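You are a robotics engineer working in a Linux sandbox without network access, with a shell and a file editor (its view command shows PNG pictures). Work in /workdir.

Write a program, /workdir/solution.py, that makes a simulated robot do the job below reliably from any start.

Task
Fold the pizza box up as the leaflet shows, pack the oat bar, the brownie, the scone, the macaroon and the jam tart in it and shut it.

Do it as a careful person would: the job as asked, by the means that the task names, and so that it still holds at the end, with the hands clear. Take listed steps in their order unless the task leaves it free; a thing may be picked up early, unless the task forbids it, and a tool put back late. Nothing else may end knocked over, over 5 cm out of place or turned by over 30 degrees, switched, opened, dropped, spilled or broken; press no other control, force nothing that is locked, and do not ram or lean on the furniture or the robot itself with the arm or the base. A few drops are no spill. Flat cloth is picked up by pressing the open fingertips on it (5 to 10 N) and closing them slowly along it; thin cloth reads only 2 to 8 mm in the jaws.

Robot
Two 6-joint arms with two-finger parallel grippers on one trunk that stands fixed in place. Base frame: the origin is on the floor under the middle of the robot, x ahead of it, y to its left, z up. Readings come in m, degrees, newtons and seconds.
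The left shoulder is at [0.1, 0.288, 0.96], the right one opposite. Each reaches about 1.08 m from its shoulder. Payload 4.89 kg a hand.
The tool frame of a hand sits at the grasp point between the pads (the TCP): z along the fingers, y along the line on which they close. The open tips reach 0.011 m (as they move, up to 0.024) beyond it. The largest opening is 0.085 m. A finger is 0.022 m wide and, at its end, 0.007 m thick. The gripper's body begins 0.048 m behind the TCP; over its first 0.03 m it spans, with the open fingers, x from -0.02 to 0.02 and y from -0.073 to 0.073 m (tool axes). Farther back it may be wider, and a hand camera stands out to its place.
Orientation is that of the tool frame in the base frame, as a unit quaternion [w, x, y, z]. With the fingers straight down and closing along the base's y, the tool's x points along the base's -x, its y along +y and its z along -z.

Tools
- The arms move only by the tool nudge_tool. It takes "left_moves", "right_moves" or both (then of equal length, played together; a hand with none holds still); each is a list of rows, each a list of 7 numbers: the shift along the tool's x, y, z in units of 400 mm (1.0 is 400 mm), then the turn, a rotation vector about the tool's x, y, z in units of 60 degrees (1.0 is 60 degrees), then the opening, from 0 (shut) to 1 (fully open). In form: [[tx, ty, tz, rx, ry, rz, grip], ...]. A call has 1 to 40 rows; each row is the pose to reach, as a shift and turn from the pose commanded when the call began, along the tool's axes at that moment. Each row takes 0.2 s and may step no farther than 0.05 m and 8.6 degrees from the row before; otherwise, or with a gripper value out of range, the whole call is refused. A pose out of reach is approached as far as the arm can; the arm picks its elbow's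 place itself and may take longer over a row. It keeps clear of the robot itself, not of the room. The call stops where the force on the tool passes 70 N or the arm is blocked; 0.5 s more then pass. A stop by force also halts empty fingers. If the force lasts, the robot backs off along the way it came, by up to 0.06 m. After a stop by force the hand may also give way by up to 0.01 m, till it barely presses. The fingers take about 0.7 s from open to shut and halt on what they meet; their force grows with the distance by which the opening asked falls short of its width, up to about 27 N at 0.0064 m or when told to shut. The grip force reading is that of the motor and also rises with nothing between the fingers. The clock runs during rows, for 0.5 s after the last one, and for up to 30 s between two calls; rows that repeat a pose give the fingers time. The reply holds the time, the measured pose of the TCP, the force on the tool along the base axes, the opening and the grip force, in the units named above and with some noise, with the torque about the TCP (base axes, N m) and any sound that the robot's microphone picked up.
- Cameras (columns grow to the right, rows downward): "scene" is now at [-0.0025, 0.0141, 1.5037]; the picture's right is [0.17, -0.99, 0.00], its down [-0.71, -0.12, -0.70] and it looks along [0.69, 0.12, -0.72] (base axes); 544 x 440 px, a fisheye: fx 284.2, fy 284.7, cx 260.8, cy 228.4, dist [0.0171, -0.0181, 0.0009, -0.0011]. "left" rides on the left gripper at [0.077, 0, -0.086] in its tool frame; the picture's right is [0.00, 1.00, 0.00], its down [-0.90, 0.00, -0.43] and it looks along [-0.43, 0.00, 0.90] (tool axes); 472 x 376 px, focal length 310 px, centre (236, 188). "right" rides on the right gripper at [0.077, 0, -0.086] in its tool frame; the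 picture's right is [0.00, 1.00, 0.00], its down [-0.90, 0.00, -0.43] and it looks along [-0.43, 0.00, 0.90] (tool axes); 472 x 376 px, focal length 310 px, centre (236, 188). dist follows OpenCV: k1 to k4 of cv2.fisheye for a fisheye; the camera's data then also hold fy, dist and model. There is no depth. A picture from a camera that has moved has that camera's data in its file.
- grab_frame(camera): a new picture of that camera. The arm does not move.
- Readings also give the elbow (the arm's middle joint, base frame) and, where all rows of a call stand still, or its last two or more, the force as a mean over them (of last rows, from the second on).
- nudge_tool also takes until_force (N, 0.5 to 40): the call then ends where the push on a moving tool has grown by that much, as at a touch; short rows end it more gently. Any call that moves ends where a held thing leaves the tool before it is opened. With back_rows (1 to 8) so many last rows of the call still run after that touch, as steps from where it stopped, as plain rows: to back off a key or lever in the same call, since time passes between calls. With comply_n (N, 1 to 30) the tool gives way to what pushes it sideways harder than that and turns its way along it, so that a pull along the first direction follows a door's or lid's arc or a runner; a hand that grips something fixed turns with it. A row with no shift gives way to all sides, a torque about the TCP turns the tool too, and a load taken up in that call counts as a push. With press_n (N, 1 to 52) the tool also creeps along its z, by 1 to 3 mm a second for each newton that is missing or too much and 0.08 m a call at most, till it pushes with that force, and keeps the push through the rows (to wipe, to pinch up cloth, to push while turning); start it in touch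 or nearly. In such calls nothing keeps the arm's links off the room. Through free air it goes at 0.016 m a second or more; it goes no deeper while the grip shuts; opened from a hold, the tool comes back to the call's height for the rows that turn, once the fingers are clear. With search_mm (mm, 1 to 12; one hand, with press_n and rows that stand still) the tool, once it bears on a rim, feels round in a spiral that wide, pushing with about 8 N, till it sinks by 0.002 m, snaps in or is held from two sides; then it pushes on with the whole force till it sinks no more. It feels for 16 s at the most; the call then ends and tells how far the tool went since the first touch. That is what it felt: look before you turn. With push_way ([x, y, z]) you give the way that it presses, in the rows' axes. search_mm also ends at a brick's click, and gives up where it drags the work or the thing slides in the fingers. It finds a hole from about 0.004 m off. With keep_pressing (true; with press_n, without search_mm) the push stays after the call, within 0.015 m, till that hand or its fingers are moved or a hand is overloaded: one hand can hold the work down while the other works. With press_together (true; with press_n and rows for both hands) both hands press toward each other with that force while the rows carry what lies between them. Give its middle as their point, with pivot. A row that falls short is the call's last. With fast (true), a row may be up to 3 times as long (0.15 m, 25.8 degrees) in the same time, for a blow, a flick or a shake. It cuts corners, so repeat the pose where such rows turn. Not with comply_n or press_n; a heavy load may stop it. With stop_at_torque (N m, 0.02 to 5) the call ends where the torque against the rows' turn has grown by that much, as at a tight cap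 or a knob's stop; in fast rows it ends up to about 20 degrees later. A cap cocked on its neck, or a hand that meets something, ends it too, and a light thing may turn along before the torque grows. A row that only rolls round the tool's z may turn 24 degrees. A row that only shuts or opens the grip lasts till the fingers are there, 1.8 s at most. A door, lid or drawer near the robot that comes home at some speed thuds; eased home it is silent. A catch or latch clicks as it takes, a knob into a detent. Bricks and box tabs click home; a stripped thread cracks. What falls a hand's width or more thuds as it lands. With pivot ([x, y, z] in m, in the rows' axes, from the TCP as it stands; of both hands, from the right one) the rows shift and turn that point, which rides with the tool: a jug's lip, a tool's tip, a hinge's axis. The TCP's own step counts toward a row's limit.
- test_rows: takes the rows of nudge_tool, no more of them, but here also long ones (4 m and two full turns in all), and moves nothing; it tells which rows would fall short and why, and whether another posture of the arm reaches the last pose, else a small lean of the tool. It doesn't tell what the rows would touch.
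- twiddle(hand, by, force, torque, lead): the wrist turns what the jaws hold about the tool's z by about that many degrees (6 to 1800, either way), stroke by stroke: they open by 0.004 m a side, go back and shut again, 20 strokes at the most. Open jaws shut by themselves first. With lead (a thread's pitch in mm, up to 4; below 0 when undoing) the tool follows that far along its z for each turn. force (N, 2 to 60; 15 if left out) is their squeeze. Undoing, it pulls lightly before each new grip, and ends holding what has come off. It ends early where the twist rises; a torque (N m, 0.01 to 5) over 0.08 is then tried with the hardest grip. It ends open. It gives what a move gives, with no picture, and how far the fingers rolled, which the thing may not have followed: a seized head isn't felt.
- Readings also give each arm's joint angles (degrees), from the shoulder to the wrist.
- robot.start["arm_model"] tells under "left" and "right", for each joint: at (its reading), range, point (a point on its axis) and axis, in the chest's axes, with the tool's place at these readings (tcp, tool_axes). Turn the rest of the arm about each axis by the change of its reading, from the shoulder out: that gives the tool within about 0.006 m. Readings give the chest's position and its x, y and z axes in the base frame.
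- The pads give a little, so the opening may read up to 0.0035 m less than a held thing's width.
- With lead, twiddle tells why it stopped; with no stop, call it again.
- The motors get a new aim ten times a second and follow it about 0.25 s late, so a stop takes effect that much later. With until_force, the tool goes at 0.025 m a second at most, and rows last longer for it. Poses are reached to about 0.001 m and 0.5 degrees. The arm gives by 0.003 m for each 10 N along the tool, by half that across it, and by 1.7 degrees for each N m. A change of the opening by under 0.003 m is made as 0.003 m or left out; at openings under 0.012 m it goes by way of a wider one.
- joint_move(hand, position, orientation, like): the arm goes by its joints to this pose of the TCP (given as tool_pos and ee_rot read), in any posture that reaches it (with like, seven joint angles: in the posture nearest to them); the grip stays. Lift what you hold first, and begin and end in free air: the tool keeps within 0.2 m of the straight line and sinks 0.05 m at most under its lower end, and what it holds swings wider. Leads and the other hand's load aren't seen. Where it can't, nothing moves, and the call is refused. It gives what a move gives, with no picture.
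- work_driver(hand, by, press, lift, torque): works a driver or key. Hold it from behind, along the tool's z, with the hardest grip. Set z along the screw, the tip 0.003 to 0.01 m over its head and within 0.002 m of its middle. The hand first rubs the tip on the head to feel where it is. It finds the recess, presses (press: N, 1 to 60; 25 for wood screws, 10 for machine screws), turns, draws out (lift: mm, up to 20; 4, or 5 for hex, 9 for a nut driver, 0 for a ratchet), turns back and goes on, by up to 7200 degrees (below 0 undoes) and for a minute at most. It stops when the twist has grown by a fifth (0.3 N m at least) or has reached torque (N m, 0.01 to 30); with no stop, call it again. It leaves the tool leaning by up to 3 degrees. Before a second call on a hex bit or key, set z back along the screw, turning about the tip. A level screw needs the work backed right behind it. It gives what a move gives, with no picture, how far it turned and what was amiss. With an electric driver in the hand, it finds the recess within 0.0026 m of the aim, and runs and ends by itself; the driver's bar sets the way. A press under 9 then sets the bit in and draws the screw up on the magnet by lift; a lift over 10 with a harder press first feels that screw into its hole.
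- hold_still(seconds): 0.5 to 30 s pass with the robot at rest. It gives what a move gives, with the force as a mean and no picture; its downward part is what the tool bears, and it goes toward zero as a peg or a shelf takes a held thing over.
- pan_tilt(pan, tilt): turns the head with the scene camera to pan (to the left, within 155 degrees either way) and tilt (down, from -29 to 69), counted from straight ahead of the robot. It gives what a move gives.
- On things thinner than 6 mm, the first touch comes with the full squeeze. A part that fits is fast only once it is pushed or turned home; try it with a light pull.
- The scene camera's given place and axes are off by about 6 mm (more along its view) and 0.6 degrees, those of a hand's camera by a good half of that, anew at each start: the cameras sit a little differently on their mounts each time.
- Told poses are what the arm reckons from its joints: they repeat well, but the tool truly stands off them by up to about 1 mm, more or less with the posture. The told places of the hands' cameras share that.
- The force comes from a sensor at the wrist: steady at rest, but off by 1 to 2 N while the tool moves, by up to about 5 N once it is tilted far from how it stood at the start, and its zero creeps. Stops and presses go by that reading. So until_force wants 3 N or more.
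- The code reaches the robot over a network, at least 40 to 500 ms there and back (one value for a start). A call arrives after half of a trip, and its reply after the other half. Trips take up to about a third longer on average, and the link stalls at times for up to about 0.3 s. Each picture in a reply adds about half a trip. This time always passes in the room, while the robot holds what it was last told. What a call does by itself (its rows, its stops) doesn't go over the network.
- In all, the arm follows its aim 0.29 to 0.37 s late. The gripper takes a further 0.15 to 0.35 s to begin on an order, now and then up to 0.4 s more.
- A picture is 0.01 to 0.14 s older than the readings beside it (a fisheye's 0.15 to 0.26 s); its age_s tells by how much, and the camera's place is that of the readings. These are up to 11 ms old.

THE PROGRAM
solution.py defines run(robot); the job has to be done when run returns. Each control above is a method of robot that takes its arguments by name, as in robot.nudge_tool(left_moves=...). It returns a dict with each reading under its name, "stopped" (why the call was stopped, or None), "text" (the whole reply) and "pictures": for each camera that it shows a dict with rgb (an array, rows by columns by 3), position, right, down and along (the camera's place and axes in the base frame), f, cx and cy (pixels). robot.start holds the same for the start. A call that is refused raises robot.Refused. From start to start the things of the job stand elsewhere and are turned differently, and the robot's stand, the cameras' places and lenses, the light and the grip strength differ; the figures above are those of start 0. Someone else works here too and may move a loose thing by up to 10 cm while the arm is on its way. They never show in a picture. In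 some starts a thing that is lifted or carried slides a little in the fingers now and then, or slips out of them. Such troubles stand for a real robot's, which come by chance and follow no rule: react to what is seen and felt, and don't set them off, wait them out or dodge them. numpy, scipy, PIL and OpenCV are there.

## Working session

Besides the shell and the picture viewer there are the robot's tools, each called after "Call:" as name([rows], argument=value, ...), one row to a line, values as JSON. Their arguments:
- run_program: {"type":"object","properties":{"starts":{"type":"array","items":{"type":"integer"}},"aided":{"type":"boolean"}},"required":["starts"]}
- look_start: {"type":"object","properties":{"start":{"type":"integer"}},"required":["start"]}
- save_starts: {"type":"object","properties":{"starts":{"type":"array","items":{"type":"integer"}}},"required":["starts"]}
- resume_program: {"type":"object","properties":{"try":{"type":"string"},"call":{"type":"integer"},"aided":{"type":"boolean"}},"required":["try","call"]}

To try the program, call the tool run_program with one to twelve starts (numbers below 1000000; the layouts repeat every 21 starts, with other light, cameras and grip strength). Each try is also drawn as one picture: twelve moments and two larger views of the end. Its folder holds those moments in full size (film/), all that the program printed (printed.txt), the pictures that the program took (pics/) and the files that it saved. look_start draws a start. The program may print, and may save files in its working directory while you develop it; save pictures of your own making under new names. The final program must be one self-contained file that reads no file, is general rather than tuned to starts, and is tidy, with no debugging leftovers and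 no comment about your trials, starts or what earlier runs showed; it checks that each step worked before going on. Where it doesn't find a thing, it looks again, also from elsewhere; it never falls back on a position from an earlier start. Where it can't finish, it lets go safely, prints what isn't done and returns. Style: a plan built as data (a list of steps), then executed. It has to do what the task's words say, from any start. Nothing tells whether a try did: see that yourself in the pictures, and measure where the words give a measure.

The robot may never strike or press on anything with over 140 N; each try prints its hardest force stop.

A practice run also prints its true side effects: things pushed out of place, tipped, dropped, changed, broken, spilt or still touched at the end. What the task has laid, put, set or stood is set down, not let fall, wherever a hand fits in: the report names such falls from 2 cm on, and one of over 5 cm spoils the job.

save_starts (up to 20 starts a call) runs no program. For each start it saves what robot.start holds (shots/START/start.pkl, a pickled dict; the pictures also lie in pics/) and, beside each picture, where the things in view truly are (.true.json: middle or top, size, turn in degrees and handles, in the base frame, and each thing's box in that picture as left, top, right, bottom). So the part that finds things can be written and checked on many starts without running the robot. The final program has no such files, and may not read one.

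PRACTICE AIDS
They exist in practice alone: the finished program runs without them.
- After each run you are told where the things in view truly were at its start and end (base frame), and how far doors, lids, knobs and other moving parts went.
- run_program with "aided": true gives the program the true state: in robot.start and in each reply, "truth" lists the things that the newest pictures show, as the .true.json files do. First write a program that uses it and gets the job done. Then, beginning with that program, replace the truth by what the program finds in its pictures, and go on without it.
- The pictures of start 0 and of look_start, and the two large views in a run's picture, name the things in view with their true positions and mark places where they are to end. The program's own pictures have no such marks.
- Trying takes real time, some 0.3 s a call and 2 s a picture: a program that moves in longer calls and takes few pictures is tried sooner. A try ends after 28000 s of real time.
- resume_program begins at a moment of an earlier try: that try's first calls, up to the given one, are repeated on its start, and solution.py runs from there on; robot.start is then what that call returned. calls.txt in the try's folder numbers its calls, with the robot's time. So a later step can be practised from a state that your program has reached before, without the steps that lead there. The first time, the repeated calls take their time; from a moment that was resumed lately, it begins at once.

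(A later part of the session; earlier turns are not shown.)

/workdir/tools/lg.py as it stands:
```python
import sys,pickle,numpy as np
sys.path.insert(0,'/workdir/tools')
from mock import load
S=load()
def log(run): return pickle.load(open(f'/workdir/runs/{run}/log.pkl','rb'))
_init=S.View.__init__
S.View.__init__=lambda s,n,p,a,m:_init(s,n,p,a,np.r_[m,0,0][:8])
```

View /tmp/m.png

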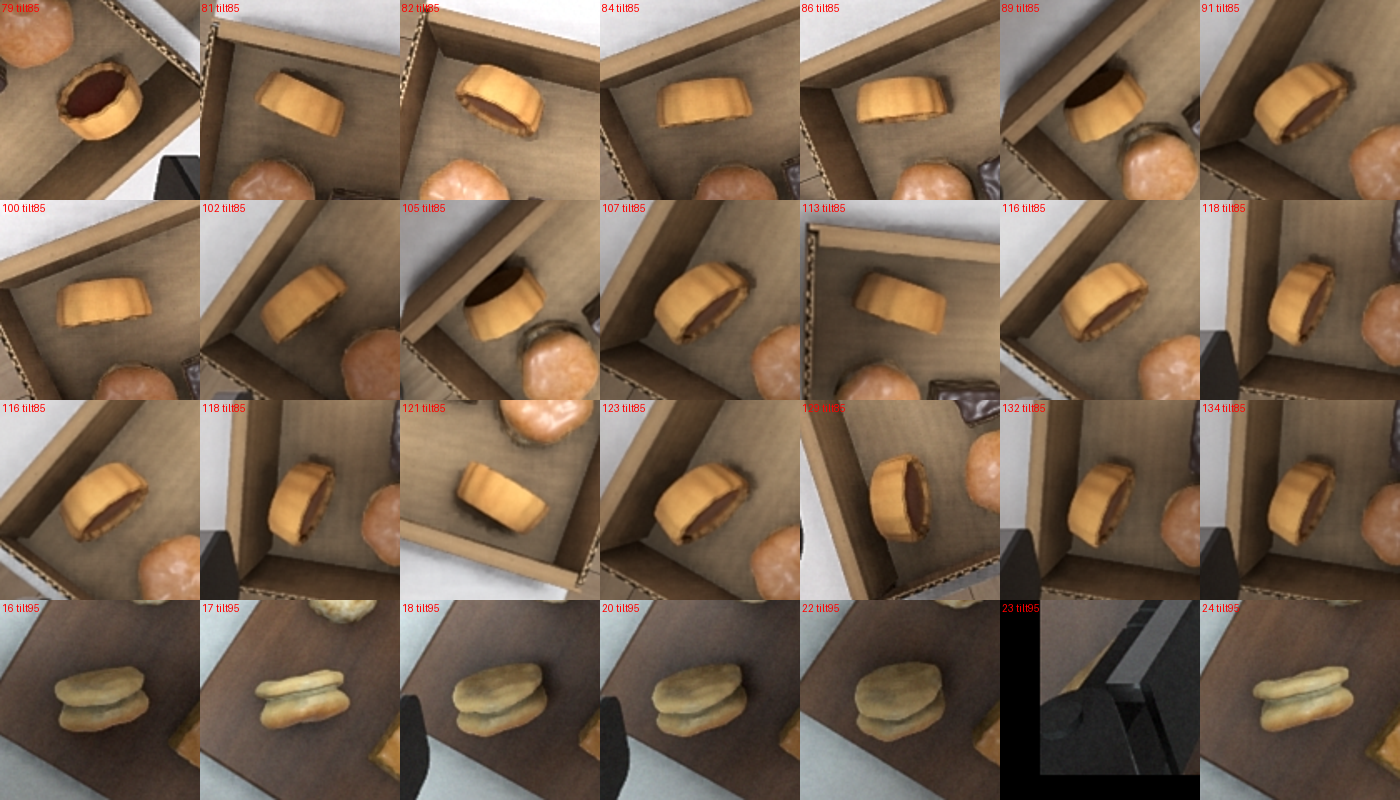

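```bash
cd /workdir && cat src/c_motion.py; cat tools/resume.py
```

```text
# ---------------------------------------------------------------- keeping clear

ROOMY = 0.02
CLEAR = 0.1                                   # height over the table at which a hand is free to travel
HIGH = 1.24                                   # height at which a hand hides nothing from the head
TRUNK = Block(np.array([-0.13, 0, 0.3]), np.eye(3), np.array([0.3, 0.55, 0.5]))
CAMERA_PLACE = np.array([0.077, 0, -0.086])
CAMERA_AXES = np.stack([Y, unit([-0.9, 0, -0.43]), unit([-0.43, 0, 0.9])], 1)


class Option(NamedTuple):
    """One way to do a stroke: the hand, the choices made, their cost and the poses that the hand passes."""
    hand: str
    choice: tuple
    cost: float
    poses: list


def sweep(hand, poses):
    """The arm's balls at each pose; None if one is out of reach or the wrist would pass its limit."""
    rolls = []
    for pose in poses:
        rolls.append(roll_of(hand, pose))
        if rolls[-1] is None:
            return None
    if np.abs(np.unwrap(rolls, period=360)).max() > ROLL_LIMIT:
        return None
    return [balls(hand, pose) for pose in poses]


class Cell:
    """The robot together with what it knows of the table and the things on it."""

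    def __init__(self, robot):
        self.rig = Rig(robot)
        self.mounts = {camera: np.zeros(8) for camera in (*HANDS, "scene")}
        self.whites = {camera: [] for camera in self.mounts}
        self.table = None
        self.fixtures = {}         # blocks that must not be touched
        self.carton = None
        self.fresh = False         # whether the carton has been held, and left alone, since it was last seen
        self.holder = None         # the hand that presses the carton down
        self.berth = None          # how the carton was last slid, and where it then lay
        self.springs = []          # angles that its panels may spring to if the work on them is broken off
        self.unsure = []           # those that they may have sprung to by now
        self.pastries = {}         # where each pastry was last seen
        self.packed = {}           # place and turn in the box of those that are in it
        self.vacated = []          # the places from which those were taken
        self.fallen = {}           # where those that have slipped out of the fingers did so
        self.doubt = 0.0           # how much chance weighs in a choice, so that another attempt goes another way
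        self.chance = np.random.default_rng(0)

    @property
    def top(self):
        return self.table.corner[2]

    def carton_blocks(self):
        """The carton's panels as they should stand, and as they may have sprung wherever no hand is."""
        arms = np.vstack([self.body(hand) for hand in HANDS])
        sprung = [block for angles in self.unsure for block in self.carton.folded(angles).blocks()]
        return self.carton.blocks() + [block for block in sprung if block_gap(arms, [block]) > 0.005]

    def room_gap(self, body, blocks=(), without=()):
        top = self.table.block((0, 0, -0.1), (self.table.depth, self.table.length, 0))
        fixtures = [block for name, block in self.fixtures.items() if name not in without]
        return min(block_gap(body[FINGER_BALLS:], [top]), block_gap(body, [*fixtures, *blocks]))

    def widen(self):
        """Keep farther from the walls and the trunk from now on."""
        for name, block in self.fixtures.items():
            if name not in ("board", "leaflet"):
                self.fixtures[name] = block._replace(rounding=min(block.rounding + 0.008, 0.024))

    def body(self, hand, raised=0.0):
        pose = self.rig.aim[hand].shifted(raised * Z)
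        for back in np.arange(0, 0.2, 0.01):
            body = balls(hand, pose.shifted(back * unit(SHOULDER[hand] - pose.p)))
            if body is not None:
                return body
        return hand_balls(pose.grip) * [0, 0, 0, 1] + [*pose.p, 0.1]

    def rising(self, hand):
        """The balls that an arm sweeps as it lets go of the carton."""
        return np.vstack([self.body(hand, raised) for raised in (0, 0.04, 0.08)])

    # Routes

    def blend(self, hand, start, goal, vias):
        """Poses from start to goal by way of (share of the turn, place) points; None if out of reach."""
        rolls = [roll_of(hand, start), roll_of(hand, goal)]
        if rolls[1] is None:
            return None
        if rolls[0] is None:
            rolls[0] = MIRROR[hand] * self.rig.reading[hand + "_joint angles"][-1]
        tilt = math.degrees(math.acos(np.clip(start.R[:, 2] @ goal.R[:, 2], -1, 1)))
        stops, poses = [(0.0, start.p), *vias, (1.0, goal.p)], []
        for (t0, p0), (t1, p1) in zip(stops, stops[1:]):
            count = math.ceil(max(np.linalg.norm(p1 - p0) / 0.035,
                                  (t1 - t0) * math.hypot(tilt, rolls[1] - rolls[0]) / 7, 1))
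            for k in np.arange(1, count + 1) / count:
                t = t0 + (t1 - t0) * k
                poses.append(rolled_pose(hand, p0 + (p1 - p0) * k, unit(start.R[:, 2] * (1 - t) + goal.R[:, 2] * t),
                                         rolls[0] * (1 - t) + rolls[1] * t, goal.grip))
                if poses[-1] is None:
                    return None
        return poses

    def route(self, hand, goal):
        """The shortest way found that keeps clear of everything."""
        start, other, blocks = self.rig.aim[hand], self.body(OTHER[hand]), self.carton_blocks()

        def gap(pose):
            body = balls(hand, pose)
            if body is None:
                return ROOMY
            return min(self.room_gap(body, blocks), ball_gap(body, other), body[:FINGER_BALLS, 2].min() - self.top - 0.02)

        if roll_of(hand, goal) is None or ball_gap(balls(hand, goal), other) < 0.001:
            return None
        wanted = min(ROOMY, gap(start) - 0.003, gap(goal) - 0.003)
        home = level(SHOULDER[hand] - (start.p + goal.p) / 2)
        chance, best, best_gap = self.chance, None, -1.0
        for size in (0, *np.linspace(0.03, 0.3, 300)):
            shares = np.sort(chance.choice([0, 0, 0.25, 0.5, 0.75, 1, 1], chance.integers(1, 4) if size else 0))
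            vias = [(chance.choice([t, 0.5]) if len(shares) == 1 else t, start.p + (goal.p - start.p) * t
                     + size * (chance.uniform(0, 1) * Z + chance.uniform(-0.1, 1) * home
                               + chance.uniform(-1, 1) * cross(Z, home))) for t in shares]
            poses = self.blend(hand, start, goal, vias)
            if poses is None:
                continue
            least = 1.0
            for k in chance.permutation(len(poses)):
                least = min(least, gap(poses[k]))
                if least < min(best_gap, wanted):
                    break
            if least >= wanted:
                return poses
            if least > best_gap:
                best, best_gap = poses, least
        return best if best_gap > 0.006 else None

    def join(self, hand, goal):
        """Go to a pose while the other hand stays where it is."""
        self.rig.settle(hand)
        poses = self.route(hand, goal)
        if poses is None:
            raise NoWay(f"there is no free way for the {hand} hand")
        self.rig.move(hand, poses, step=0.045)
        self.rig.settle(hand)

    def travel(self, hand, goal):
        if hand == self.holder:
            self.let_go()
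        try:
            self.join(hand, goal)
        except NoWay:
            self.park(OTHER[hand])
            self.join(hand, goal)

    def park(self, hand, avoid=None, height=HIGH):
        """Take a hand back toward its shoulder, clear of the balls to avoid."""
        if hand == self.holder:
            self.let_go()
        self.rig.settle(hand)
        now = self.rig.aim[hand]
        avoid = self.body(OTHER[hand]) if avoid is None else np.vstack([avoid, self.body(OTHER[hand])])
        roll, places = np.clip(roll_of(hand, now) or 0, -120, 120), []
        for bearing in range(-75, 46, 15):
            p = SHOULDER[hand] + 0.38 * swing(X, Y, bearing)[0]
            pose = rolled_pose(hand, np.array([p[0], p[1], height]), -Z, roll, now.grip)
            body = balls(hand, pose)
            places.append((2 * min(self.room_gap(body), 0.05) + min(ball_gap(body, avoid), 0.15)
                           - 0.0003 * abs(bearing - math.degrees(math.asin(self.table.inward[1]))), pose))
        for _, pose in sorted(places, key=lambda place: -place[0])[:2]:
            poses = self.route(hand, pose)
            if poses:
                self.rig.move(hand, poses, step=0.045)
                return True
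        return False

    def make_way(self, hand, swept):
        """Clear the other hand out of the balls that this one will sweep."""
        for room, height in ((2 * ROOMY, self.top + 0.3), (ROOMY, HIGH)):
            if self.holder != OTHER[hand] and ball_gap(swept, self.body(OTHER[hand])) < room:
                self.park(OTHER[hand], swept, height)

    def rise(self, hand):
        self.rig.shift(hand, max(self.top + CLEAR + 0.002 - self.rig.aim[hand].p[2], 0) * Z, step=0.03)

    def rank(self, options, blocks, without=()):
        """The options that can be done, best first, each with its score and the balls that it sweeps."""
        ranked = []
        for option in options:
            bodies = sweep(option.hand, option.poses)
            if bodies is not None:
                gap = min(self.room_gap(body, blocks, without) for body in bodies)
                if gap > 0.001:
                    score = min(gap, ROOMY) - option.cost + self.chance.uniform(0, self.doubt)
                    ranked.append((score, option, np.vstack(bodies)))
        return sorted(ranked, key=lambda entry: -entry[0])

    def options(self, stroke, choices, hands=HANDS):
        """stroke(carton, *choice) gives a cost and poses."""
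        made = [(choice, *stroke(self.carton, *choice)) for choice in itertools.product(*choices)]
        return [Option(hand, *entry) for hand in hands for entry in made]

    # Looking

    def view(self, camera):
        view = View(camera, self.rig.picture(camera), np.vstack([self.body(hand) for hand in HANDS]), self.mounts[camera])
        self.whites[camera].append(view.palest())
        view.white = np.median(self.whites[camera], 0)
        return view

    def foresee(self, hand, pose):
        """The view that a hand would have from a pose."""
        right, down, along = (pose.R @ CAMERA_AXES).T
        picture = {**self.rig.robot.start["pictures"][hand], "position": pose.p + pose.R @ CAMERA_PLACE,
                   "right": right, "down": down, "along": along}
        arms = [balls(hand, pose), *([self.body(self.holder)] if self.holder else [])]
        return View(hand, picture, np.vstack(arms), np.zeros(8))

    def viewpoints(self, hands, target, distance, slant=0):
        """Poses that point a hand's camera at a target, about slant degrees off the vertical; the best first."""
        options = []
        for hand, (lean, veer), roll in itertools.product(
                hands, [(0, 0), *itertools.product((18, 36), (0, -50, 50))], range(0, 360, 30)):
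            home = level(SHOULDER[hand] - target)
            R = axes(leaning(turn(Z, veer) @ home, lean), turn(Z, roll) @ home)
            along = R @ CAMERA_AXES[:, 2]
            pose = Pose(target - distance * along - R @ CAMERA_PLACE, R, 1.0)
            cost = 0.0004 * abs(math.degrees(math.acos(-along[2])) - slant) + 0.0001 * lean
            effort = 0.00004 * degrees_between(R, self.rig.aim[hand].R) + 0.01 * np.linalg.norm(pose.p - self.rig.aim[hand].p)
            options.append(Option(hand, (), cost + effort, [pose]))
        return [(score, option, body) for score, option, body in self.rank(options, self.carton_blocks())
                if score + option.cost > 0.012 and (not self.holder or ball_gap(body, self.body(self.holder)) > ROOMY)]

    def telling(self, carton, view, marks):
        """Which marks have bare table behind them and run across the carton, and which run along it."""
        points, edge, _ = mark_places(carton, marks)
        behind = view.place + (points - view.place) * ((self.top - view.place[2]) / (points[:, 2:] - view.place[2]))
        depth, along, _ = self.table.local(behind).T
        bare = (depth > 0.015) & (along > 0.015) & (along < self.table.length - 0.015)
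        for centre, R, half, rounding in self.fixtures.values():
            bare &= (np.abs((behind - centre) @ R)[:, :2] > half[:2] + rounding + 0.008).any(1)
        across, tipped = np.abs(edge @ carton.x) > 0.6, marks_of(marks, ["base"] if carton.angles["base"] else [])
        return bare & across & ~tipped, bare & ~across

    def best_views(self, hands, focus, slant=0, watch=()):
        """Viewpoints sorted by how much of the carton's contour they show, and how plainly the watched angles."""
        rated, bent = [], self.carton.folded({name: self.carton.angles[name] - 10 for other in watch for name in other})
        for score, option, body in self.viewpoints(hands, self.carton.at(*focus), 0.33, slant)[:48 if watch else 24]:
            view = self.foresee(option.hand, option.poses[0])
            marks = contour(self.carton, view)
            across, along = self.telling(self.carton, view, marks)
            moved = ((contour_pixels(bent, view, marks) - contour_pixels(self.carton, view, marks)) * marks[:, 6:]).sum(1)
            plain = np.minimum(np.abs(moved[across | along]), 8).sum()
            rated.append((score + 0.0008 * min(across.sum(), 40) + 0.0005 * min(along.sum(), 60) + 0.0002 * min(plain, 150),
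                          option, body))
        return sorted(rated, key=lambda entry: -entry[0])

    def agrees(self, carton, matches, loose=()):
        """Whether the marks that must show were found, leaving out the panels whose angles are in doubt."""
        for view, marks, hits in matches:
            firm = ~marks_of(marks, loose)
            for expected in self.telling(carton, view, marks):
                if hits[expected & firm].sum() < 0.5 * (expected & firm).sum() - 3:
                    return False
        return True

    def fit(self, view, watch):
        """Fit the carton to a view; watch lists other angles that panels may have. Returns whether it fits."""
        loose = sorted({name for other in watch for name in other})
        play = {name: 3.0 for name, angle in self.carton.angles.items() if angle} | dict.fromkeys(loose, 7.0)
        best = (-1.0, None, None)
        for angles in [{}, *watch]:
            carton, matches = fit_carton(self.carton.folded(angles), [view], play)
            found = expected = 1
            for _, marks, hits in matches:
                bare = np.logical_or(*self.telling(carton, view, marks))
                found, expected = found + hits[bare].sum(), expected + bare.sum()
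            if found / expected > best[0] + 0.04:
                best = (found / expected, carton, matches)
            if best[0] > 0.88:
                break
        _, carton, matches = best
        if not self.agrees(carton, matches, loose):
            return False
        self.carton = self.carton.placed(carton.centre, carton.yaw).folded({name: carton.angles[name] for name in loose})
        return True

    def look(self, hands=HANDS, focus=(0, 0), watch=(), slant=0):
        """Take a hand's camera over the carton and bring the carton's place and the watched angles up to date."""
        tried = []
        for _, option, body in self.best_views([hand for hand in hands if hand != self.holder], focus, slant, watch):
            if any(degrees_between(R, option.poses[0].R) < 40 for R in tried):
                continue
            tried.append(option.poses[0].R)
            self.make_way(option.hand, body)
            self.travel(option.hand, option.poses[0])
            if self.fit(self.view(option.hand), watch):
                self.fresh = bool(self.holder)
                return
            if len(tried) == 2:
                break
        raise Failed("the carton is not seen where it should be")

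    def glance(self, camera):
        """Make sure, from where a camera is, that the carton has not been moved since the last look."""
        view = self.view(camera)
        carton, matches = fit_carton(self.carton, [view], {n: 3.0 for n, angle in self.carton.angles.items() if angle})
        shift = np.linalg.norm(carton.centre - self.carton.centre)
        say("     glance", camera, self.agrees(carton, matches), round(shift, 4))
        if not self.agrees(carton, matches) or shift > (0.012 if camera == "scene" else 0.008):
            raise Failed("the carton has been moved")

    # Sharing the work between the hands

    def alone(self, stroke, choices, blocks=(), without=()):
        """Choose a one-handed stroke, clear the other hand out of its way and go to its first pose."""
        self.let_go()
        ranked = self.rank(self.options(stroke, choices), blocks, without)
        if not ranked:
            raise OutOfReach("it is out of reach")
        _, option, swept = ranked[0]
        self.make_way(option.hand, swept)
        self.travel(option.hand, option.poses[0])
        return option

    def holds(self, hand, spots):
        """Ways to press the carton down with two fingertips at one of the spots."""
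        for k, spot in enumerate(spots):
            point = self.carton.at(*spot, CARD)
            if self.table.local(point)[0] < 0.035:
                continue
            home = level(SHOULDER[hand] - point)
            for veer, lean, flip in itertools.product(range(-80, 81, 20), (12, 25, 35, 43), (1, -1)):
                toward = turn(Z, veer) @ home
                R = axes(leaning(toward, lean), flip * toward)
                p = point - R[:, 2] * tip_depth(0.5)
                p[2] = point[2] + tip_reach(R, -Z, 0.5)
                pose = Pose(p, R, 0.5)
                yield Option(hand, (), 0.001 * k + 0.00005 * abs(lean - 25), [pose.shifted(0.085 * Z), pose])

    def team(self, options, spots, moving, states):
        """Choose a stroke and a hold that keep clear of each other, and of the carton in the states that it passes."""
        passed = [block for state in states for block in self.carton.folded(state).blocks()]
        strokes = self.rank(options, self.carton.blocks(without=moving))
        best = (-1.0, None, None, None)
        for hand in HANDS:
            own = [stroke for stroke in strokes if stroke[1].hand == hand]
            if not own:
                continue
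            holds = self.rank(self.holds(OTHER[hand], spots), passed)
            if self.holder == OTHER[hand] and any(np.linalg.norm(self.carton.at(*spot) - self.held_at()) < 0.025
                                                  for spot in spots):
                body = self.rising(self.holder)
                if block_gap(body, passed) > 0.004:
                    holds.insert(0, (min(block_gap(body, passed), ROOMY) + 0.012, None, body))
            for (score, option, swept), (hold_score, hold, body) in itertools.product(own, holds):
                if score + hold_score + 1.5 * ROOMY > best[0]:
                    gap = ball_gap(swept, body)
                    total = score + hold_score + 1.5 * min(gap, ROOMY)
                    if gap > 0.006 and total > best[0]:
                        best = (total, option, hold, body)
        if best[1] is None:
            raise OutOfReach("the hands cannot both get at it")
        return best[1:]

    def hold(self, option, body):
        self.let_go()
        self.make_way(option.hand, body)
        self.travel(option.hand, option.poses[0])
        if self.rig.move(option.hand, [option.poses[1].shifted(0.004 * Z)], step=0.005, until_force=8):
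            raise Failed("something is under the holding hand")
        self.holder = option.hand
        self.rig.press(self.holder, 40, keep_pressing=True)

    def together(self, stroke, choices, spots, moving, states):
        """Choose as team does, press the carton down, look at it and go to the stroke's first pose."""
        for _ in range(3):
            before = self.carton
            option, hold, body = self.team(self.options(stroke, choices), spots, moving, states)
            if hold:
                self.hold(hold, body)
            elif self.rig.force(self.holder)[2] < 25:
                self.rig.press(self.holder, 40, keep_pressing=True)
            if not self.fresh:
                self.look([option.hand], focus=(0, np.clip(spots[0][1], -0.16, 0)))
            if np.linalg.norm(self.carton.centre - before.centre) < 0.006 and abs(self.carton.yaw - before.yaw) < 2:
                poses = stroke(self.carton, *option.choice)[1]
                self.travel(option.hand, poses[0])
                if self.holder:
                    self.fresh = False
                    self.springs = [{name: KEEPS * angle for name, angle in state.items()} for state in states]
                    return option.hand, option.choice, poses
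        raise Failed("the carton does not stay where it is held")

    def held_at(self):
        pose = self.rig.aim[self.holder]
        return pose.p + pose.R[:, 2] * tip_depth(pose.grip)

    def let_go(self):
        hand, self.holder, self.fresh = self.holder, None, False
        if hand:
            other, swept = OTHER[hand], self.rising(hand)
            if self.rig.aim[other].p[2] > self.top + CLEAR and ball_gap(swept, self.body(other)) < 0.005:
                self.park(other, swept, self.top + 0.3)
            self.rig.shift(hand, 0.035 * Z, step=0.012)
            self.rig.settle(hand)
            self.rise(hand)


# ---------------------------------------------------------------- getting one's bearings

def head_view(cell, point):
    cell.rig.take(cell.rig.robot.pan_tilt(pan=math.degrees(math.atan2(point[1], point[0])), tilt=45))
    return cell.view("scene")


def clear_view(cell, centre):
    """A head view of a place, after swinging in toward the middle any arm that hides what lies round it."""
    eye, points = head_view(cell, centre).place, grid(centre, X, (0.25, 0.25), 0.05)

    def unhidden(body):
        return in_sight(eye, unit(centre - eye), points, body).mean()

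    for hand in HANDS:
        now, other, fixtures = cell.rig.aim[hand], cell.body(OTHER[hand]), list(cell.fixtures.values())
        best = (unhidden(cell.body(hand)) + 0.1, [])
        for bearing in (15, 30):
            p = SHOULDER[hand] + 0.38 * swing(X, Y, MIRROR[hand] * bearing)[0]
            way = cell.blend(hand, now, rolled_pose(hand, np.array([p[0], p[1], HIGH]), -Z, 0, now.grip), [])
            bodies = [balls(hand, pose) for pose in way or ()]
            if bodies and all(min(ball_gap(body, other), block_gap(body, fixtures)) > ROOMY for body in bodies):
                best = max(best, (unhidden(bodies[-1]), way), key=lambda entry: entry[0])
        cell.rig.move(hand, best[1], step=0.045)
    return cell.view("scene")


def measure_room(cell, view):
    """The table, and what stands on it and may stand round it."""
    table = cell.table = find_table(view, cell.carton)
    length, depth = table.length, table.depth
    cell.fixtures = {
        "trunk": TRUNK,
        "left wall": table.block((-1.5, length + 0.002, -0.7), (1, length + 0.5, 1.2)),
        "right wall": table.block((-1.5, -0.5, -0.7), (1, -0.09, 1.2)),
        "right post": table.block((-0.05, -0.5, -0.7), (1, 0, 1.2)),
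        "back wall": table.block((depth, -0.5, -0.7), (1, length + 0.5, 1.2)),
        "leaflet": find_leaflet(view, cell.carton, table),
        "board": find_board(view, cell.carton, table),
    }


def feel_table(cell):
    """The table's height, from a touch on the carton's base."""
    def stroke(carton, veer, lean, flip):
        toward = turn(Z, veer) @ -carton.x
        R = axes(leaning(toward, lean), flip * toward)
        pose = Pose(carton.at(0, 0, CARD) + Z * tip_reach(R, -Z), R)
        return 0.0004 * lean, [pose.shifted(0.08 * Z), pose.shifted(0.012 * Z)]

    hand, _, _, poses = cell.alone(stroke, [(0, -60, 60), (0, 15, 30), (1, -1)])
    cell.rig.move(hand, poses[1:], step=0.02)
    if not cell.rig.shift(hand, -0.024 * Z, step=0.001, until_force=4):
        raise Failed("the table was not felt")
    height = cell.rig.tip_height(hand) - CARD
    cell.rise(hand)
    return height


def survey(cell):
    """Find the blank and the room with the head, then the blank's exact place and the cameras' with both hands."""
    for hand in HANDS:
        if cell.fixtures:
            cell.park(hand)
        else:
            cell.rig.shift(hand, (HIGH - cell.rig.aim[hand].p[2]) * Z)
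    found = []
    for pan in (-15, 25, -55, 60):
        ahead = Carton(0.7 * swing(X, Y, pan)[0] + TABLE_HEIGHT * Z, 0)
        found.append(search_carton(head_view(cell, ahead.centre), ahead, 0.45, np.arange(-180, 180, 5)))
        if found[-1][0] > 0.09:
            break
    guess = max(found, key=lambda entry: entry[0])[1]
    views = [clear_view(cell, guess.centre)]
    score, guess = search_carton(views[0], guess, 0.25, np.arange(-180, 180, 5))
    if score < 0.06:
        raise Failed("the blank was not found")
    cell.carton = fit_carton(guess, views, {})[0]
    measure_room(cell, views[0])
    for hand in sorted(HANDS, key=lambda hand: np.linalg.norm(SHOULDER[hand] - cell.carton.centre)):
        choices, taken = cell.best_views([hand], (0, -0.02), slant=15), []
        for _ in range(min(3, len(choices))):
            _, option, body = max(choices, key=lambda entry: entry[0] + 0.0005 * min(
                [degrees_between(R, entry[1].poses[0].R) for R in taken] + [130]))
            taken.append(option.poses[0].R)
            cell.make_way(hand, body)
            cell.travel(hand, option.poses[0])
            views.append(cell.view(hand))
    cell.carton, matches = fit_carton(cell.carton, views, {}, cell.mounts, height_play=0.01)
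    measure_room(cell, views[0])
    if not cell.agrees(cell.carton, matches[1:]):
        raise Failed("the views of the blank do not agree")
    centre = np.array([*cell.carton.centre[:2], feel_table(cell)])
    cell.carton = fit_carton(cell.carton.placed(centre, cell.carton.yaw), views, {}, cell.mounts)[0]
    measure_room(cell, views[0])
    for hand in HANDS:
        cell.rig.correct(hand, np.array([*cell.mounts[hand][6:], 0]))


def find_again(cell):
    """Lift both hands out of the head's view, search for the carton and look at it closely."""
    for hand in HANDS:
        cell.park(hand)
    view = clear_view(cell, cell.carton.centre)
    score, guess = max((search_carton(view, cell.carton.folded(angles), 0.16, np.arange(-40, 41, 4))
                        for angles in [{}, *cell.unsure]), key=lambda entry: entry[0])
    note("again", round(score, 3), guess.centre - cell.carton.centre, guess.yaw - cell.carton.yaw)
    if score > 0.05:
        cell.carton = guess.placed(fit_carton(guess, [view], {})[0].centre, guess.yaw)
    cell.look(watch=cell.unsure)
    cell.unsure = []
"""resume.py RUN 'step prefix' ['last step prefix'] [extra.py]: builds solution.py that goes on from that step."""
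import sys,os,pickle,base64,subprocess
sys.path.insert(0,'/workdir/tools'); os.chdir('/workdir'); subprocess.run('./build.sh')
from lg import *
run,pre=sys.argv[1:3]; last=sys.argv[3] if len(sys.argv)>3 else ''
name=lambda p:[s.says for s in S.PLAN if s.says.startswith(p)][0]
f=f'runs/{run}/snaps.pkl'
if os.path.exists(f):
    d=[v for k,v in pickle.load(open(f,'rb')).items() if k.startswith(pre)][0]
else:
    L=log(run); k=[i for i,e in enumerate(L) if e['step'].startswith(pre)][0]; e=L[k]
    calls=[l.split() for l in open(f'runs/{run}/calls.txt')]; grabs=[int(c[0]) for c in calls if c[-1]=='grab_frame']
    d=dict(carton=e['carton'],table=e['table'],fixtures=e['fixtures'],pastries=e['pastries'],mounts={x['camera']:x['mount'] for x in L},call=grabs[k-1]-1 if k>8 else 26,
           lens={x['camera']:{a:b for a,b in x['picture'].items() if a!='rgb'} for x in L})
d['step']=name(os.environ.get('AS',pre))
open('src/res.py','w').write(f"import pickle,base64\nRESUME=pickle.loads(base64.b64decode({base64.b64encode(pickle.dumps(d))!r}))\nONLY={last and name(last)!r}\n"+(open(sys.argv[4]).read() if len(sys.argv)>4 else ''))
subprocess.run(['./build.sh','res.py']); print('try',run,'call',d['call'])
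```

```bash
cd /workdir && cat src/b_model.py; grep -n "def \|^class \|^[A-Z_]* = " src/a_core.py; grep -n "jam tart" -A70 runs/065_start446/trace.txt | sed -n 1,60p | cut -c1-220
```

```text
# ---------------------------------------------------------------- the carton

CARD = 0.003
KEEPS = 0.59     # the share of a fold that stays once the card has sprung back


class Panel(NamedTuple):
    parent: str
    crease: tuple      # middle of the crease on the flat blank
    outward: tuple
    outline: tuple     # corners as (along the crease, away from it)

    @property
    def length(self):
        return max(out for _, out in self.outline)


def both_ends(*half):
    return tuple(half) + tuple((-along, out) for along, out in reversed(half))


def carton_panels():
    """The blank: x leads away from the robot, y toward the front wall. Along a crease is outward turned left."""
    panels = {
        "base": Panel("", (0, -0.0965), (0, 1), both_ends((0.0915, 0), (0.0915, 0.193))),
        "front wall": Panel("base", (0, 0.0965), (0, 1), both_ends((0.0925, 0), (0.0925, 0.05))),
        "wall top": Panel("front wall", (0, 0.1465), (0, 1), both_ends((0.088, 0), (0.088, 0.007))),
        "inner wall": Panel("wall top", (0, 0.1535), (0, 1), both_ends((0.088, 0), (0.085, 0.047))),
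        "back wall": Panel("", (0, -0.0965), (0, -1), both_ends((0.0925, 0), (0.0925, 0.05))),
        "lid": Panel("back wall", (0, -0.1465), (0, -1), both_ends((0.087, 0), (0.087, 0.183))),
        "flap": Panel("lid", (0, -0.3295), (0, -1), both_ends((0.081, 0), (0.069, 0.041))),
    }
    wing = ((-0.084, 0), (-0.0685, 0.0413), (0.038, 0.0413), (0.066, 0.027), (0.079, 0.014), (0.085, 0))
    for name, s in (("near", -1), ("far", 1)):
        side = f"{name} side"
        panels[side] = Panel("base", (s * 0.0915, 0), (s, 0), both_ends((0.093, 0), (0.093, 0.05)))
        panels[f"{name} wing"] = Panel("lid", (s * 0.087, -0.238), (s, 0), tuple((s * a, b) for a, b in wing))
        for end, e, length in (("front", 1, 0.059), ("back", -1, 0.058)):
            ear = ((-0.0225, 0), (-0.0225, length), (0.0125, length), (0.0225, length - 0.019), (0.0225, 0))
            panels[f"{name} {end} ear"] = Panel(side, (s * 0.117, e * 0.093), (0, e),
                                                tuple((-s * e * a, b) for a, b in ear))
    return panels


PANELS = carton_panels()


class Carton:
    """Where the carton lies and how far each crease is folded."""

    def __init__(self, centre, yaw, angles=None):
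        self.centre, self.yaw = np.array(centre, float), yaw
        self.angles = {**dict.fromkeys(PANELS, 0.0), **(angles or {})}
        self.x, self.y = swing(X, Y, yaw)
        self.frames = {}

    def at(self, x, y, z=0.0):
        return self.centre + x * self.x + y * self.y + z * Z

    def contains(self, point):
        return max(abs((point - self.centre) @ self.x), abs((point - self.centre) @ self.y)) < 0.092

    def folded(self, angles):
        return Carton(self.centre, self.yaw, {**self.angles, **angles})

    def placed(self, centre, yaw):
        return Carton(centre, yaw, self.angles)

    def frame(self, name):
        """Rotation and shift that take points of the flat blank to where this panel has them."""
        if not name:
            return np.stack([self.x, self.y, Z], 1), self.at(0, 0, CARD / 2)
        if name not in self.frames:
            panel = PANELS[name]
            R, t = self.frame(panel.parent)
            fold = turn(cross((*panel.outward, 0), Z), self.angles[name])
            pivot = np.array([*panel.crease, 0])
            self.frames[name] = R @ fold, t + R @ (pivot - fold @ pivot)
        return self.frames[name]

    def crease(self, name, along=0.0):
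        """A point on a crease, the way its panel points while unfolded, and the way it folds."""
        panel = PANELS[name]
        R, t = self.frame(panel.parent)
        out, inner = R @ (*panel.outward, 0), R[:, 2]
        return t + R @ (*panel.crease, 0) + along * cross(inner, out), out, inner

    def plate(self, name):
        """The middle of a panel's crease and its axes: along the crease, away from it, to its inner face."""
        point, out, inner = self.crease(name)
        away, face = swing(out, inner, self.angles[name])
        return point, cross(inner, out), away, face

    def corners(self, name):
        point, along, away, _ = self.plate(name)
        return point + np.array(PANELS[name].outline) @ [along, away]

    def blocks(self, without=()):
        """The panels that stand off the table."""
        found = []
        for name, panel in PANELS.items():
            point, along, away, face = self.plate(name)
            middle = point + away * panel.length / 2
            if name not in without and middle[2] > self.centre[2] + CARD:
                half = (max(abs(a) for a, _ in panel.outline), panel.length / 2, CARD / 2)
                found.append(Block(middle, np.stack([along, away, face], 1), np.array(half)))
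        return found


def either(name, *angles):
    return [{name: angle} for angle in angles]


def with_children(name):
    return [name] + [n for child, panel in PANELS.items() if panel.parent == name for n in with_children(child)]

19:HANDS = ("left", "right")
20:OTHER = {"left": "right", "right": "left"}
21:TABLE_HEIGHT = 0.74     # of a usual table; the first guess for looking and feeling
22:TABLE_LENGTH = 1.18     # of a usual table; how far it is taken to go on where an arm hides its end
25:class Failed(Exception):
29:class Blocked(Failed):
33:class NoWay(Failed):
37:class OutOfReach(Failed):
41:class Slipped(Failed):
47:def unit(v):
52:def cross(a, b):
56:def level(v):
60:def turn(axis, degrees):
64:def swing(u, w, degrees):
70:def axes(z, x):
77:def leaning(toward, degrees):
82:def degrees_between(A, B):
86:class Pose(NamedTuple):
91:    def shifted(self, by):
94:    def opened(self, grip):
98:class Block(NamedTuple):
107:SHOULDER = {"left": np.array([0.06, 0.42, 0.96]), "right": np.array([0.06, -0.42, 0.96])}
108:MIRROR = {"left": -1.0, "right": 1.0}
110:ROLL_LIMIT = 168
111:FINGER_BALLS = 8
114:def tip_depth(grip):
118:def tip_corners(R, grip=0.0):
125:def tip_reach(R, way, grip=0.0):
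129:def arm_joints(hand, p, z):
154:def roll_of(hand, pose):
163:def rolled_pose(hand, p, z, roll, grip):
168:def hand_balls(grip):
184:def link_balls():
197:def balls(hand, pose):
207:def ball_gap(A, B):
213:def block_gap(A, blocks):
224:class Rig:
227:    def __init__(self, robot):
235:    def measured(self, hand, grip=0.0):
239:    def place(self, hand):
242:    def correct(self, hand, offset):
247:    def force(self, hand):
250:    def width(self, hand):
253:    def tip_height(self, hand):
257:    def settle(self, hand):
264:    def take(self, reply):
268:    def rows(self, hand, poses):
274:    def move_both(self, ways):
283:    def move(self, hand, poses, step=0.04, dwell=0, check=None, **options):
321:    def shift(self, hand, by, **options):
324:    def grip(self, hand, opening, **options):
327:    def feels_load(self, hand):
336:    def press(self, hand, newtons, aside=0.0, **options):
340:    def wait(self, seconds):
343:    def picture(self, camera):
348:    def back_out(self, hand, height):
507:     spot 46 {'jam tart': [0.0, 0.0, -0.0], 'scone': [0.0, -0.0, -0.0], 'oat bar': [1.0, -1.0, -0.0], 'macaroon': [1.0, -1.0, -0.0], 'brownie': [2.0, 0.0, -0.0]} missed []
508-400 1028.3 right park<make_way<alone<go_to_pastry n17  p[0.4392, -0.4195, 1.0384] F[1.0, -0.8, -0.7] w0.0852 g0.1 oF[1.0, 1.0, 1.0]  
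509-401 1031.0 left join<travel<alone<go_to_pastry n10  p[0.7688, 0.4627, 0.8549] F[-0.1, 1.0, 0.9] w0.054 g0.0 oF[1.0, -1.0, -1.0]  
510-402 1032.2 hold_still wait<_view<move_pastry<pack
511-403  grab_frame _view<move_pastry<pack
512-   # pack oat bar left (180, 0, 0, 0, 0, 0) 0.91 [-0.001   0.0015  0.    ] -1.0
513-404 1033.3 left move_pastry<pack n1  p[0.7687, 0.4637, 0.8549] F[0.2, 1.0, 1.1] w0.054 g0.1 oF[1.0, -1.0, -1.0]  
514-405 1034.8 left lower<move_pastry<pack n4  p[0.7682, 0.4639, 0.8089] F[0.4, 1.0, 1.1] w0.054 g0.1 oF[0.0, -1.0, -1.0]  
515-406 1038.9 left lower<move_pastry<pack n17 {'until_force': 3.5} p[0.7685, 0.4636, 0.775] F[0.3, 1.0, 0.8] w0.054 g0.0 oF[0.0, -1.0, -1.0]  
516-   # down [-0.0008  0.0002  0.0005] [0.3 1.  0.8]
517-407 1041.2 left grip<move_pastry<pack n5  p[0.7685, 0.4636, 0.775] F[0.2, 1.1, 0.9] w0.0343 g6.0 oF[0.0, -1.0, -1.0]  
518-408 1042.6 left move_pastry<pack n3  p[0.7685, 0.4636, 0.8285] F[-0.1, 1.1, 0.0] w0.0343 g5.9 oF[0.0, -1.0, -0.0]  
519-409 1043.6 hold_still wait<feels_load<still_held<move_pastry<pack
520-grip force 6.4
521-410 1049.2 left move_pastry<pack n24  p[0.7375, 0.0742, 0.8286] F[-0.1, 1.3, 0.2] w0.0343 g5.6 oF[0.0, -1.0, -1.0]  
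522-411 1050.3 hold_still wait<_view<glance<move_pastry<pack
523-412  grab_frame _view<glance<move_pastry<pack
524-     glance scene True 0.0013
525-413 1051.7 hold_still wait<_view<probe<move_pastry<pack
526-414  grab_frame _view<probe<move_pastry<pack
527-415 1052.9 hold_still wait<feels_load<still_held<move_pastry<pack
528-grip force 5.9
529-416 1054.0 left lower<set_down<move_pastry<pack n2  p[0.7375, 0.0743, 0.802] F[-0.5, 1.1, 0.4] w0.0343 g6.2 oF[0.0, -1.0, -1.0]  
530-417 1058.4 left lower<set_down<move_pastry<pack n17 {'until_force': 3.5} p[0.7377, 0.0748, 0.7679] F[-0.1, 1.3, 1.0] w0.0343 g5.8 oF[0.0, -1.0, -1.0] stopped in row 17 (left hand): the force on the tool changed by as
531-   # down [0.0002 0.0001 0.0004] [-0.1  1.3  1. ]
532-418 1060.1 left grip<set_down<move_pastry<pack n3  p[0.7377, 0.0748, 0.7679] F[-0.2, 1.3, 0.8] w0.0432 g0.1 oF[0.0, -1.0, -1.0]  
533-419 1061.8 left set_down<move_pastry<pack n5  p[0.7372, 0.0747, 0.8576] F[0.0, 1.1, 0.4] w0.0432 g0.0 oF[0.0, -1.0, -1.0]  
534-420 1063.6 left join<travel<look<pack n4  p[0.6725, 0.1229, 0.9518] F[0.2, 0.7, 0.1] w0.0852 g0.1 oF[0.0, -1.0, -1.0]  
535-421 1064.7 hold_still wait<_view<look<pack
536-422  grab_frame _view<look<pack
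537-     look 50 left ok moved [0.5 0.1] err [ 1.3 -0. ] 0.3 
538-423 1068.4 left join<travel<search_from<seek n13  p[0.7258, 0.0801, 0.9511] F[-1.4, 1.3, 1.1] w0.0852 g0.0 oF[0.0, -1.0, -1.0]  
539-424 1069.5 hold_still wait<_view<spot_pastries<search_from<seek
540-425  grab_frame _view<spot_pastries<search_from<seek<seek_lying
541-     spot 51 {'oat bar': [0.0, -1.0, -0.0]} missed ['brownie']
542-== pack the brownie
543-426 1071.2 pan_tilt head_view<pack
544-427 1072.4 hold_still wait<_view<head_view<pack
545-428  grab_frame _view<head_view<pack
546-429 1075.3 left join<travel<search_from<seek n10  p[0.8251, 0.3907, 0.9524] F[-1.3, 1.1, 1.3] w0.0852 g0.1 oF[0.0, -1.0, -1.0]  
547-430 1076.5 hold_still wait<_view<spot_pastries<search_from<seek
548-431  grab_frame _view<spot_pastries<search_from<seek<seek_lying
549:     spot 53 {'jam tart': [0.0, 0.0, -0.0], 'macaroon': [-0.0, -2.0, -0.0], 'brownie': [2.0, -1.0, -0.0]} missed ['oat bar', 'scone']
550-432 1087.0 left join<travel<alone<go_to_pastry n35  p[0.8373, 0.3882, 0.8537] F[0.4, 1.3, 0.8] w0.0643 g0.0 oF[0.0, -1.0, -1.0]  
551-433 1088.2 hold_still wait<_view<move_pastry<pack
552-434  grab_frame _view<move_pastry<pack
553-   # pack brownie left (0, 0, 0, 0, 0, 0) 0.74 [0.     0.0015 0.    ] -1.0
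554-435 1089.3 left move_pastry<pack n1  p[0.837, 0.3896, 0.8539] F[0.1, 1.0, 1.2] w0.0643 g0.1 oF[0.0, -1.0, -1.0]  
555-436 1090.8 left lower<move_pastry<pack n4  p[0.837, 0.3896, 0.8073] F[0.0, 1.3, 0.8] w0.0643 g0.1 oF[0.0, -1.0, -1.0]  
556-437 1094.9 left lower<move_pastry<pack n17 {'until_force': 3.5} p[0.8375, 0.3897, 0.7737] F[0.1, 0.9, 1.0] w0.0643 g0.0 oF[0.0, -1.0, -1.0]  
557-   # down [-0.0006  0.0004  0.0005] [0.1 0.9 1. ]
558-438 1097.0 left grip<move_pastry<pack n5  p[0.8374, 0.3898, 0.7739] F[-0.1, 1.3, 1.8] w0.0427 g1.3 oF[0.0, -1.0, -1.0]  
559-439 1098.3 left move_pastry<pack n3  p[0.8374, 0.3896, 0.8275] F[-0.1, 1.1, -0.5] w0.0427 g0.7 oF[0.0, -1.0, -1.0]  
560-440 1099.4 hold_still wait<feels_load<still_held<move_pastry<pack
561-grip force 1.3
562-441 1103.7 left move_pastry<pack n18  p[0.7399, 0.1244, 0.8269] F[0.2, 1.4, -0.1] w0.0427 g0.5 oF[1.0, -0.0, -1.0]  
563-442 1104.9 hold_still wait<_view<glance<move_pastry<pack
564-443  grab_frame _view<glance<move_pastry<pack
565-     glance scene True 0.0014
566-444 1106.3 hold_still wait<_view<probe<move_pastry<pack
```

```bash
cd /workdir && cat tools/dent.py | head -30; for r in runs/065_*; do echo "$r: $(grep -A8 '# pack' $r/trace.txt | grep -E '# pack|grip<move_pastry' | sed -E 's/.*# pack ([a-z ]+) (left|right) \(([^)]*)\).*/\n  \1 \2 (\3)/; s/.* (w[0-9.]+ g[0-9.]+) .*/\1/' | tr '\n' ' ')"; grep '!!' $r/trace.txt | grep -v 'is folded'; done | cut -c1-420
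```

```text
"""dent.py RUN...: apparent length/width of the pastries in the views from above"""
import sys,glob; sys.path.insert(0,'/workdir/tools')
from lg import *
def measure(v,white,n,p,yaw):
    k=S.PASTRIES[n]; best=(-1,)
    for y in ([yaw] if k.turns>=90 else range(0,180,20)):
      for a in np.arange(-10,3,1.):
        for b in (np.arange(-10,3,1.) if k.turns>=90 else (-1,0,1)):
            kk=k._replace(size=(k.size[0]+a/1000,k.size[1]+b/1000,k.size[2]))
            feet=S.grid(p,S.X,(0.003,0.003),0.001).reshape(-1,3)
            R=S.top_outline(kk,S.Pastry(p,y),v.place); m=R.mean(0); R=m+(R-m)*0.55
            i,o=(S.shade(v.at(v.pixels(feet[:,None]+r)),white) for r in R)
            st=np.linalg.norm((i-o)/(0.12,0.12,0.4),axis=-1); sc=(st/np.hypot(st,1)*np.sqrt(S.likeness(i,k.colours))).mean(1).max()
            if sc>best[0]: best=(sc,a,b)
    return best
if __name__=='__main__':
  for run in sys.argv[2:]:
    L=log(run)
    for n in sys.argv[1].split(','):
        n=[k for k in S.PASTRIES if k.startswith(n)][0]; out=[]
        for i,e in enumerate(L):
            t=e['truth'].get(n)
            if not t or e['camera']=='scene': continue
            v=S.View(e['camera'],e['picture'],e['arms'],e['mount']); p=np.array([*t['centre'][:2],t['foot_top_z'][0]])
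            if p[2]<0.756 and S.unit(v.place-p)[2]>0.97 and S.shows(v,n,S.Pastry(p,t['yaw'])) and sum(o[1]==('B' if p[2]>0.746 else 'c') for o in out)<int(__import__('os').environ.get('N',2)):
                white=np.median([S.View(x['camera'],x['picture'],x['arms'],x['mount']).white() for x in L if x['camera']==e['camera']][:8],0)
                out.append((i,'B' if p[2]>0.746 else 'c',*map(int,measure(v,white,n,p,t['yaw'])[1:])))
        print(run,n,out)
runs/065_start422:    oat bar left (0, 270, 0, 0, 1, 0) w0.0638 g4.5    brownie left (0, 270, 0, 0, 1, 0) w0.0429 g1.4    brownie left (180, 270, 0, 0, 0, 0) w0.0429 g1.4    scone left (180, 180, 0, 0, 0, 0) w0.0456 g1.9    macaroon left (180, 180, 0, 0, 0, 0.15) w0.0433 g5.2    jam tart left (0, 90, -12, 0, 0, 0) w0.0448 g1.7 
!! pack the brownie: the brownie is not between the fingers
runs/065_start433:    oat bar left (0, 90, 12, 0, 0, 0) w0.0639 g5.1    brownie left (180, 180, 24, 0, 0, 0) w0.0428 g1.9    brownie left (0, 0, -24, 0, 0, 0) w0.0428 g1.1    scone left (180, 180, 0, 0, 0, 0) w0.0469 g2.7 w0.0462 g1.2    macaroon left (180, 180, 0, 0, 0, 0) w0.0435 g4.4    jam tart left (0, 90, -12, 0, 0, 0) w0.0452 g1.5 
!! pack the brownie: the brownie is not between the fingers
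runs/065_start438:    oat bar left (0, 0, -12, 0, 0, 0) w0.0348 g5.8    brownie left (0, 270, 0, 0, 1, 0) w0.0423 g0.0    brownie left (180, 180, 0, 0, 0, 0) w0.0429 g1.6    scone left (180, 90, -24, 0, 0, 0) w0.0465 g0.9 w0.0465 g0.9    macaroon left (0, 30, -12, 0, 0, 0) w0.0435 g4.7    jam tart left (0, 90, -12, 0, 0, 0) w0.0453 g1.3 w0.0453 g1.0 
!! pack the brownie: the brownie is not between the fingers
runs/065_start439:    oat bar left (180, 90, -24, 0, 0, 0) w0.064 g5.1    brownie left (0, 270, 0, 0, 1, 0) w0.0428 g1.5    scone left (0, 30, -12, 0, 0, 0) w0.046 g1.2    macaroon left (180, 180, 0, 0, 0, 0) w0.0432 g5.2    jam tart left (0, 90, 0, 0, 0, 0) w0.0448 g1.5 
runs/065_start444:    oat bar right (0, 270, 0, 0, 1, 0.15) w0.064 g5.1    brownie right (0, 0, -34, 22, 0, 0) w0.0428 g1.6    scone right (0, 330, 0, 0, 0, 0) w0.0461 g1.1 w0.0461 g1.1    macaroon right (0, 330, -12, 0, 0, 0) w0.0435 g5.7    jam tart right (180, 240, 24, 12, 0, 0) w0.0452 g2.2 
!! find the blank: the views of the blank do not agree
runs/065_start446:    oat bar left (180, 0, 0, 0, 0, 0) w0.0343 g6.0    brownie left (0, 0, 0, 0, 0, 0) w0.0427 g1.3    scone left (180, 120, -24, 0, 0, 0) w0.0463 g1.8 w0.0463 g1.2    macaroon left (0, 30, -12, 0, 0, 0) w0.0437 g4.3    jam tart left (0, 90, 0, 0, 0, 0) w0.0451 g1.5 
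!! pack the jam tart: the jam tart is not between the fingers
!! pack the jam tart: the jam tart was not found
!! pack the jam tart: the jam tart was not found
!! pack the jam tart: the jam tart was not found
!! pack the jam tart: the jam tart was not found
!! Not done: pack the jam tart; see that all five are in the box; shut the lid; take the hands away
runs/065_start447:    oat bar left (180, 180, 0, 0, 0, 0) w0.0344 g6.8    brownie left (0, 0, 0, 0, 0, 0.15) w0.0428 g1.6    scone left (180, 180, 0, 0, 0, 0) w0.0464 g2.2 w0.0464 g1.6    macaroon left (180, 180, 0, 0, 0, 0) w0.0435 g4.3    jam tart left (180, 270, 12, 0, 0, 0) w0.0452 g1.7 
runs/065_start449:    oat bar left (180, 90, -24, 0, 0, 0) w0.064 g4.7    brownie left (0, 270, 0, 0, 1, 0) w0.0432 g1.7    scone left (0, 30, -12, 0, 0, 0) w0.0464 g1.7    macaroon left (180, 180, 0, 0, 0, 0) w0.0436 g4.9    jam tart left (0, 90, 0, 0, 0, 0) w0.0452 g1.6 
runs/065_start453:    oat bar left (0, 90, 0, 0, 0, 0.15) w0.064 g4.9    brownie left (180, 270, 0, 0, 0, 0) w0.0435 g1.5 w0.0431 g0.9    scone left (180, 180, 0, 0, 0, 0) w0.0557 g0.0 w0.0467 g1.1    macaroon left (180, 180, 0, 0, 0, 0) w0.0435 g6.1    jam tart left (0, 90, 0, 0, 0, 0) w0.0448 g1.5 
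runs/065_start455:    oat bar right (0, 180, 0, 0, 0, 0) w0.0343 g6.9    brownie right (0, 0, 0, 0, 0, 0) w0.0428 g1.4    scone right (0, 300, 0, 0, 0, 0) w0.046 g1.4    macaroon right (0, 300, 0, 0, 0, 0) w0.0437 g5.0    jam tart right (0, 30, 0, 0, 0, 0) w0.0451 g1.2 
runs/065_start457:    oat bar right (180, 270, -12, 0, 0, 0) w0.064 g5.5    brownie right (180, 90, 34, 22, 0, 0) w0.0428 g0.8    scone right (0, 240, 0, 0, 0, 0.15) w0.0468 g0.8 w0.0464 g0.4    macaroon right (0, 300, 0, 0, 0, 0) w0.0432 g7.3    jam tart right (0, 30, -24, 12, 0, 0) w0.0449 g2.0 
!! pack the brownie: the brownie was not found
!! pack the brownie: the brownie was not found
!! pack the brownie: the brownie was not found
!! pack the brownie: the brownie was not found
runs/065_start461:    oat bar right (0, 270, 0, 0, 0, 0.15) w0.0644 g4.6    brownie right (180, 90, 12, 0, 0, 0) w0.0425 g1.6    scone right (0, 300, 0, 0, 0, 0) w0.0551 g0.0 w0.0464 g1.7    macaroon right (180, 150, 12, 0, 0, 0) w0.0436 g4.5    jam tart right (0, 30, -24, 12, 0, 0) w0.0457 g1.2 
```

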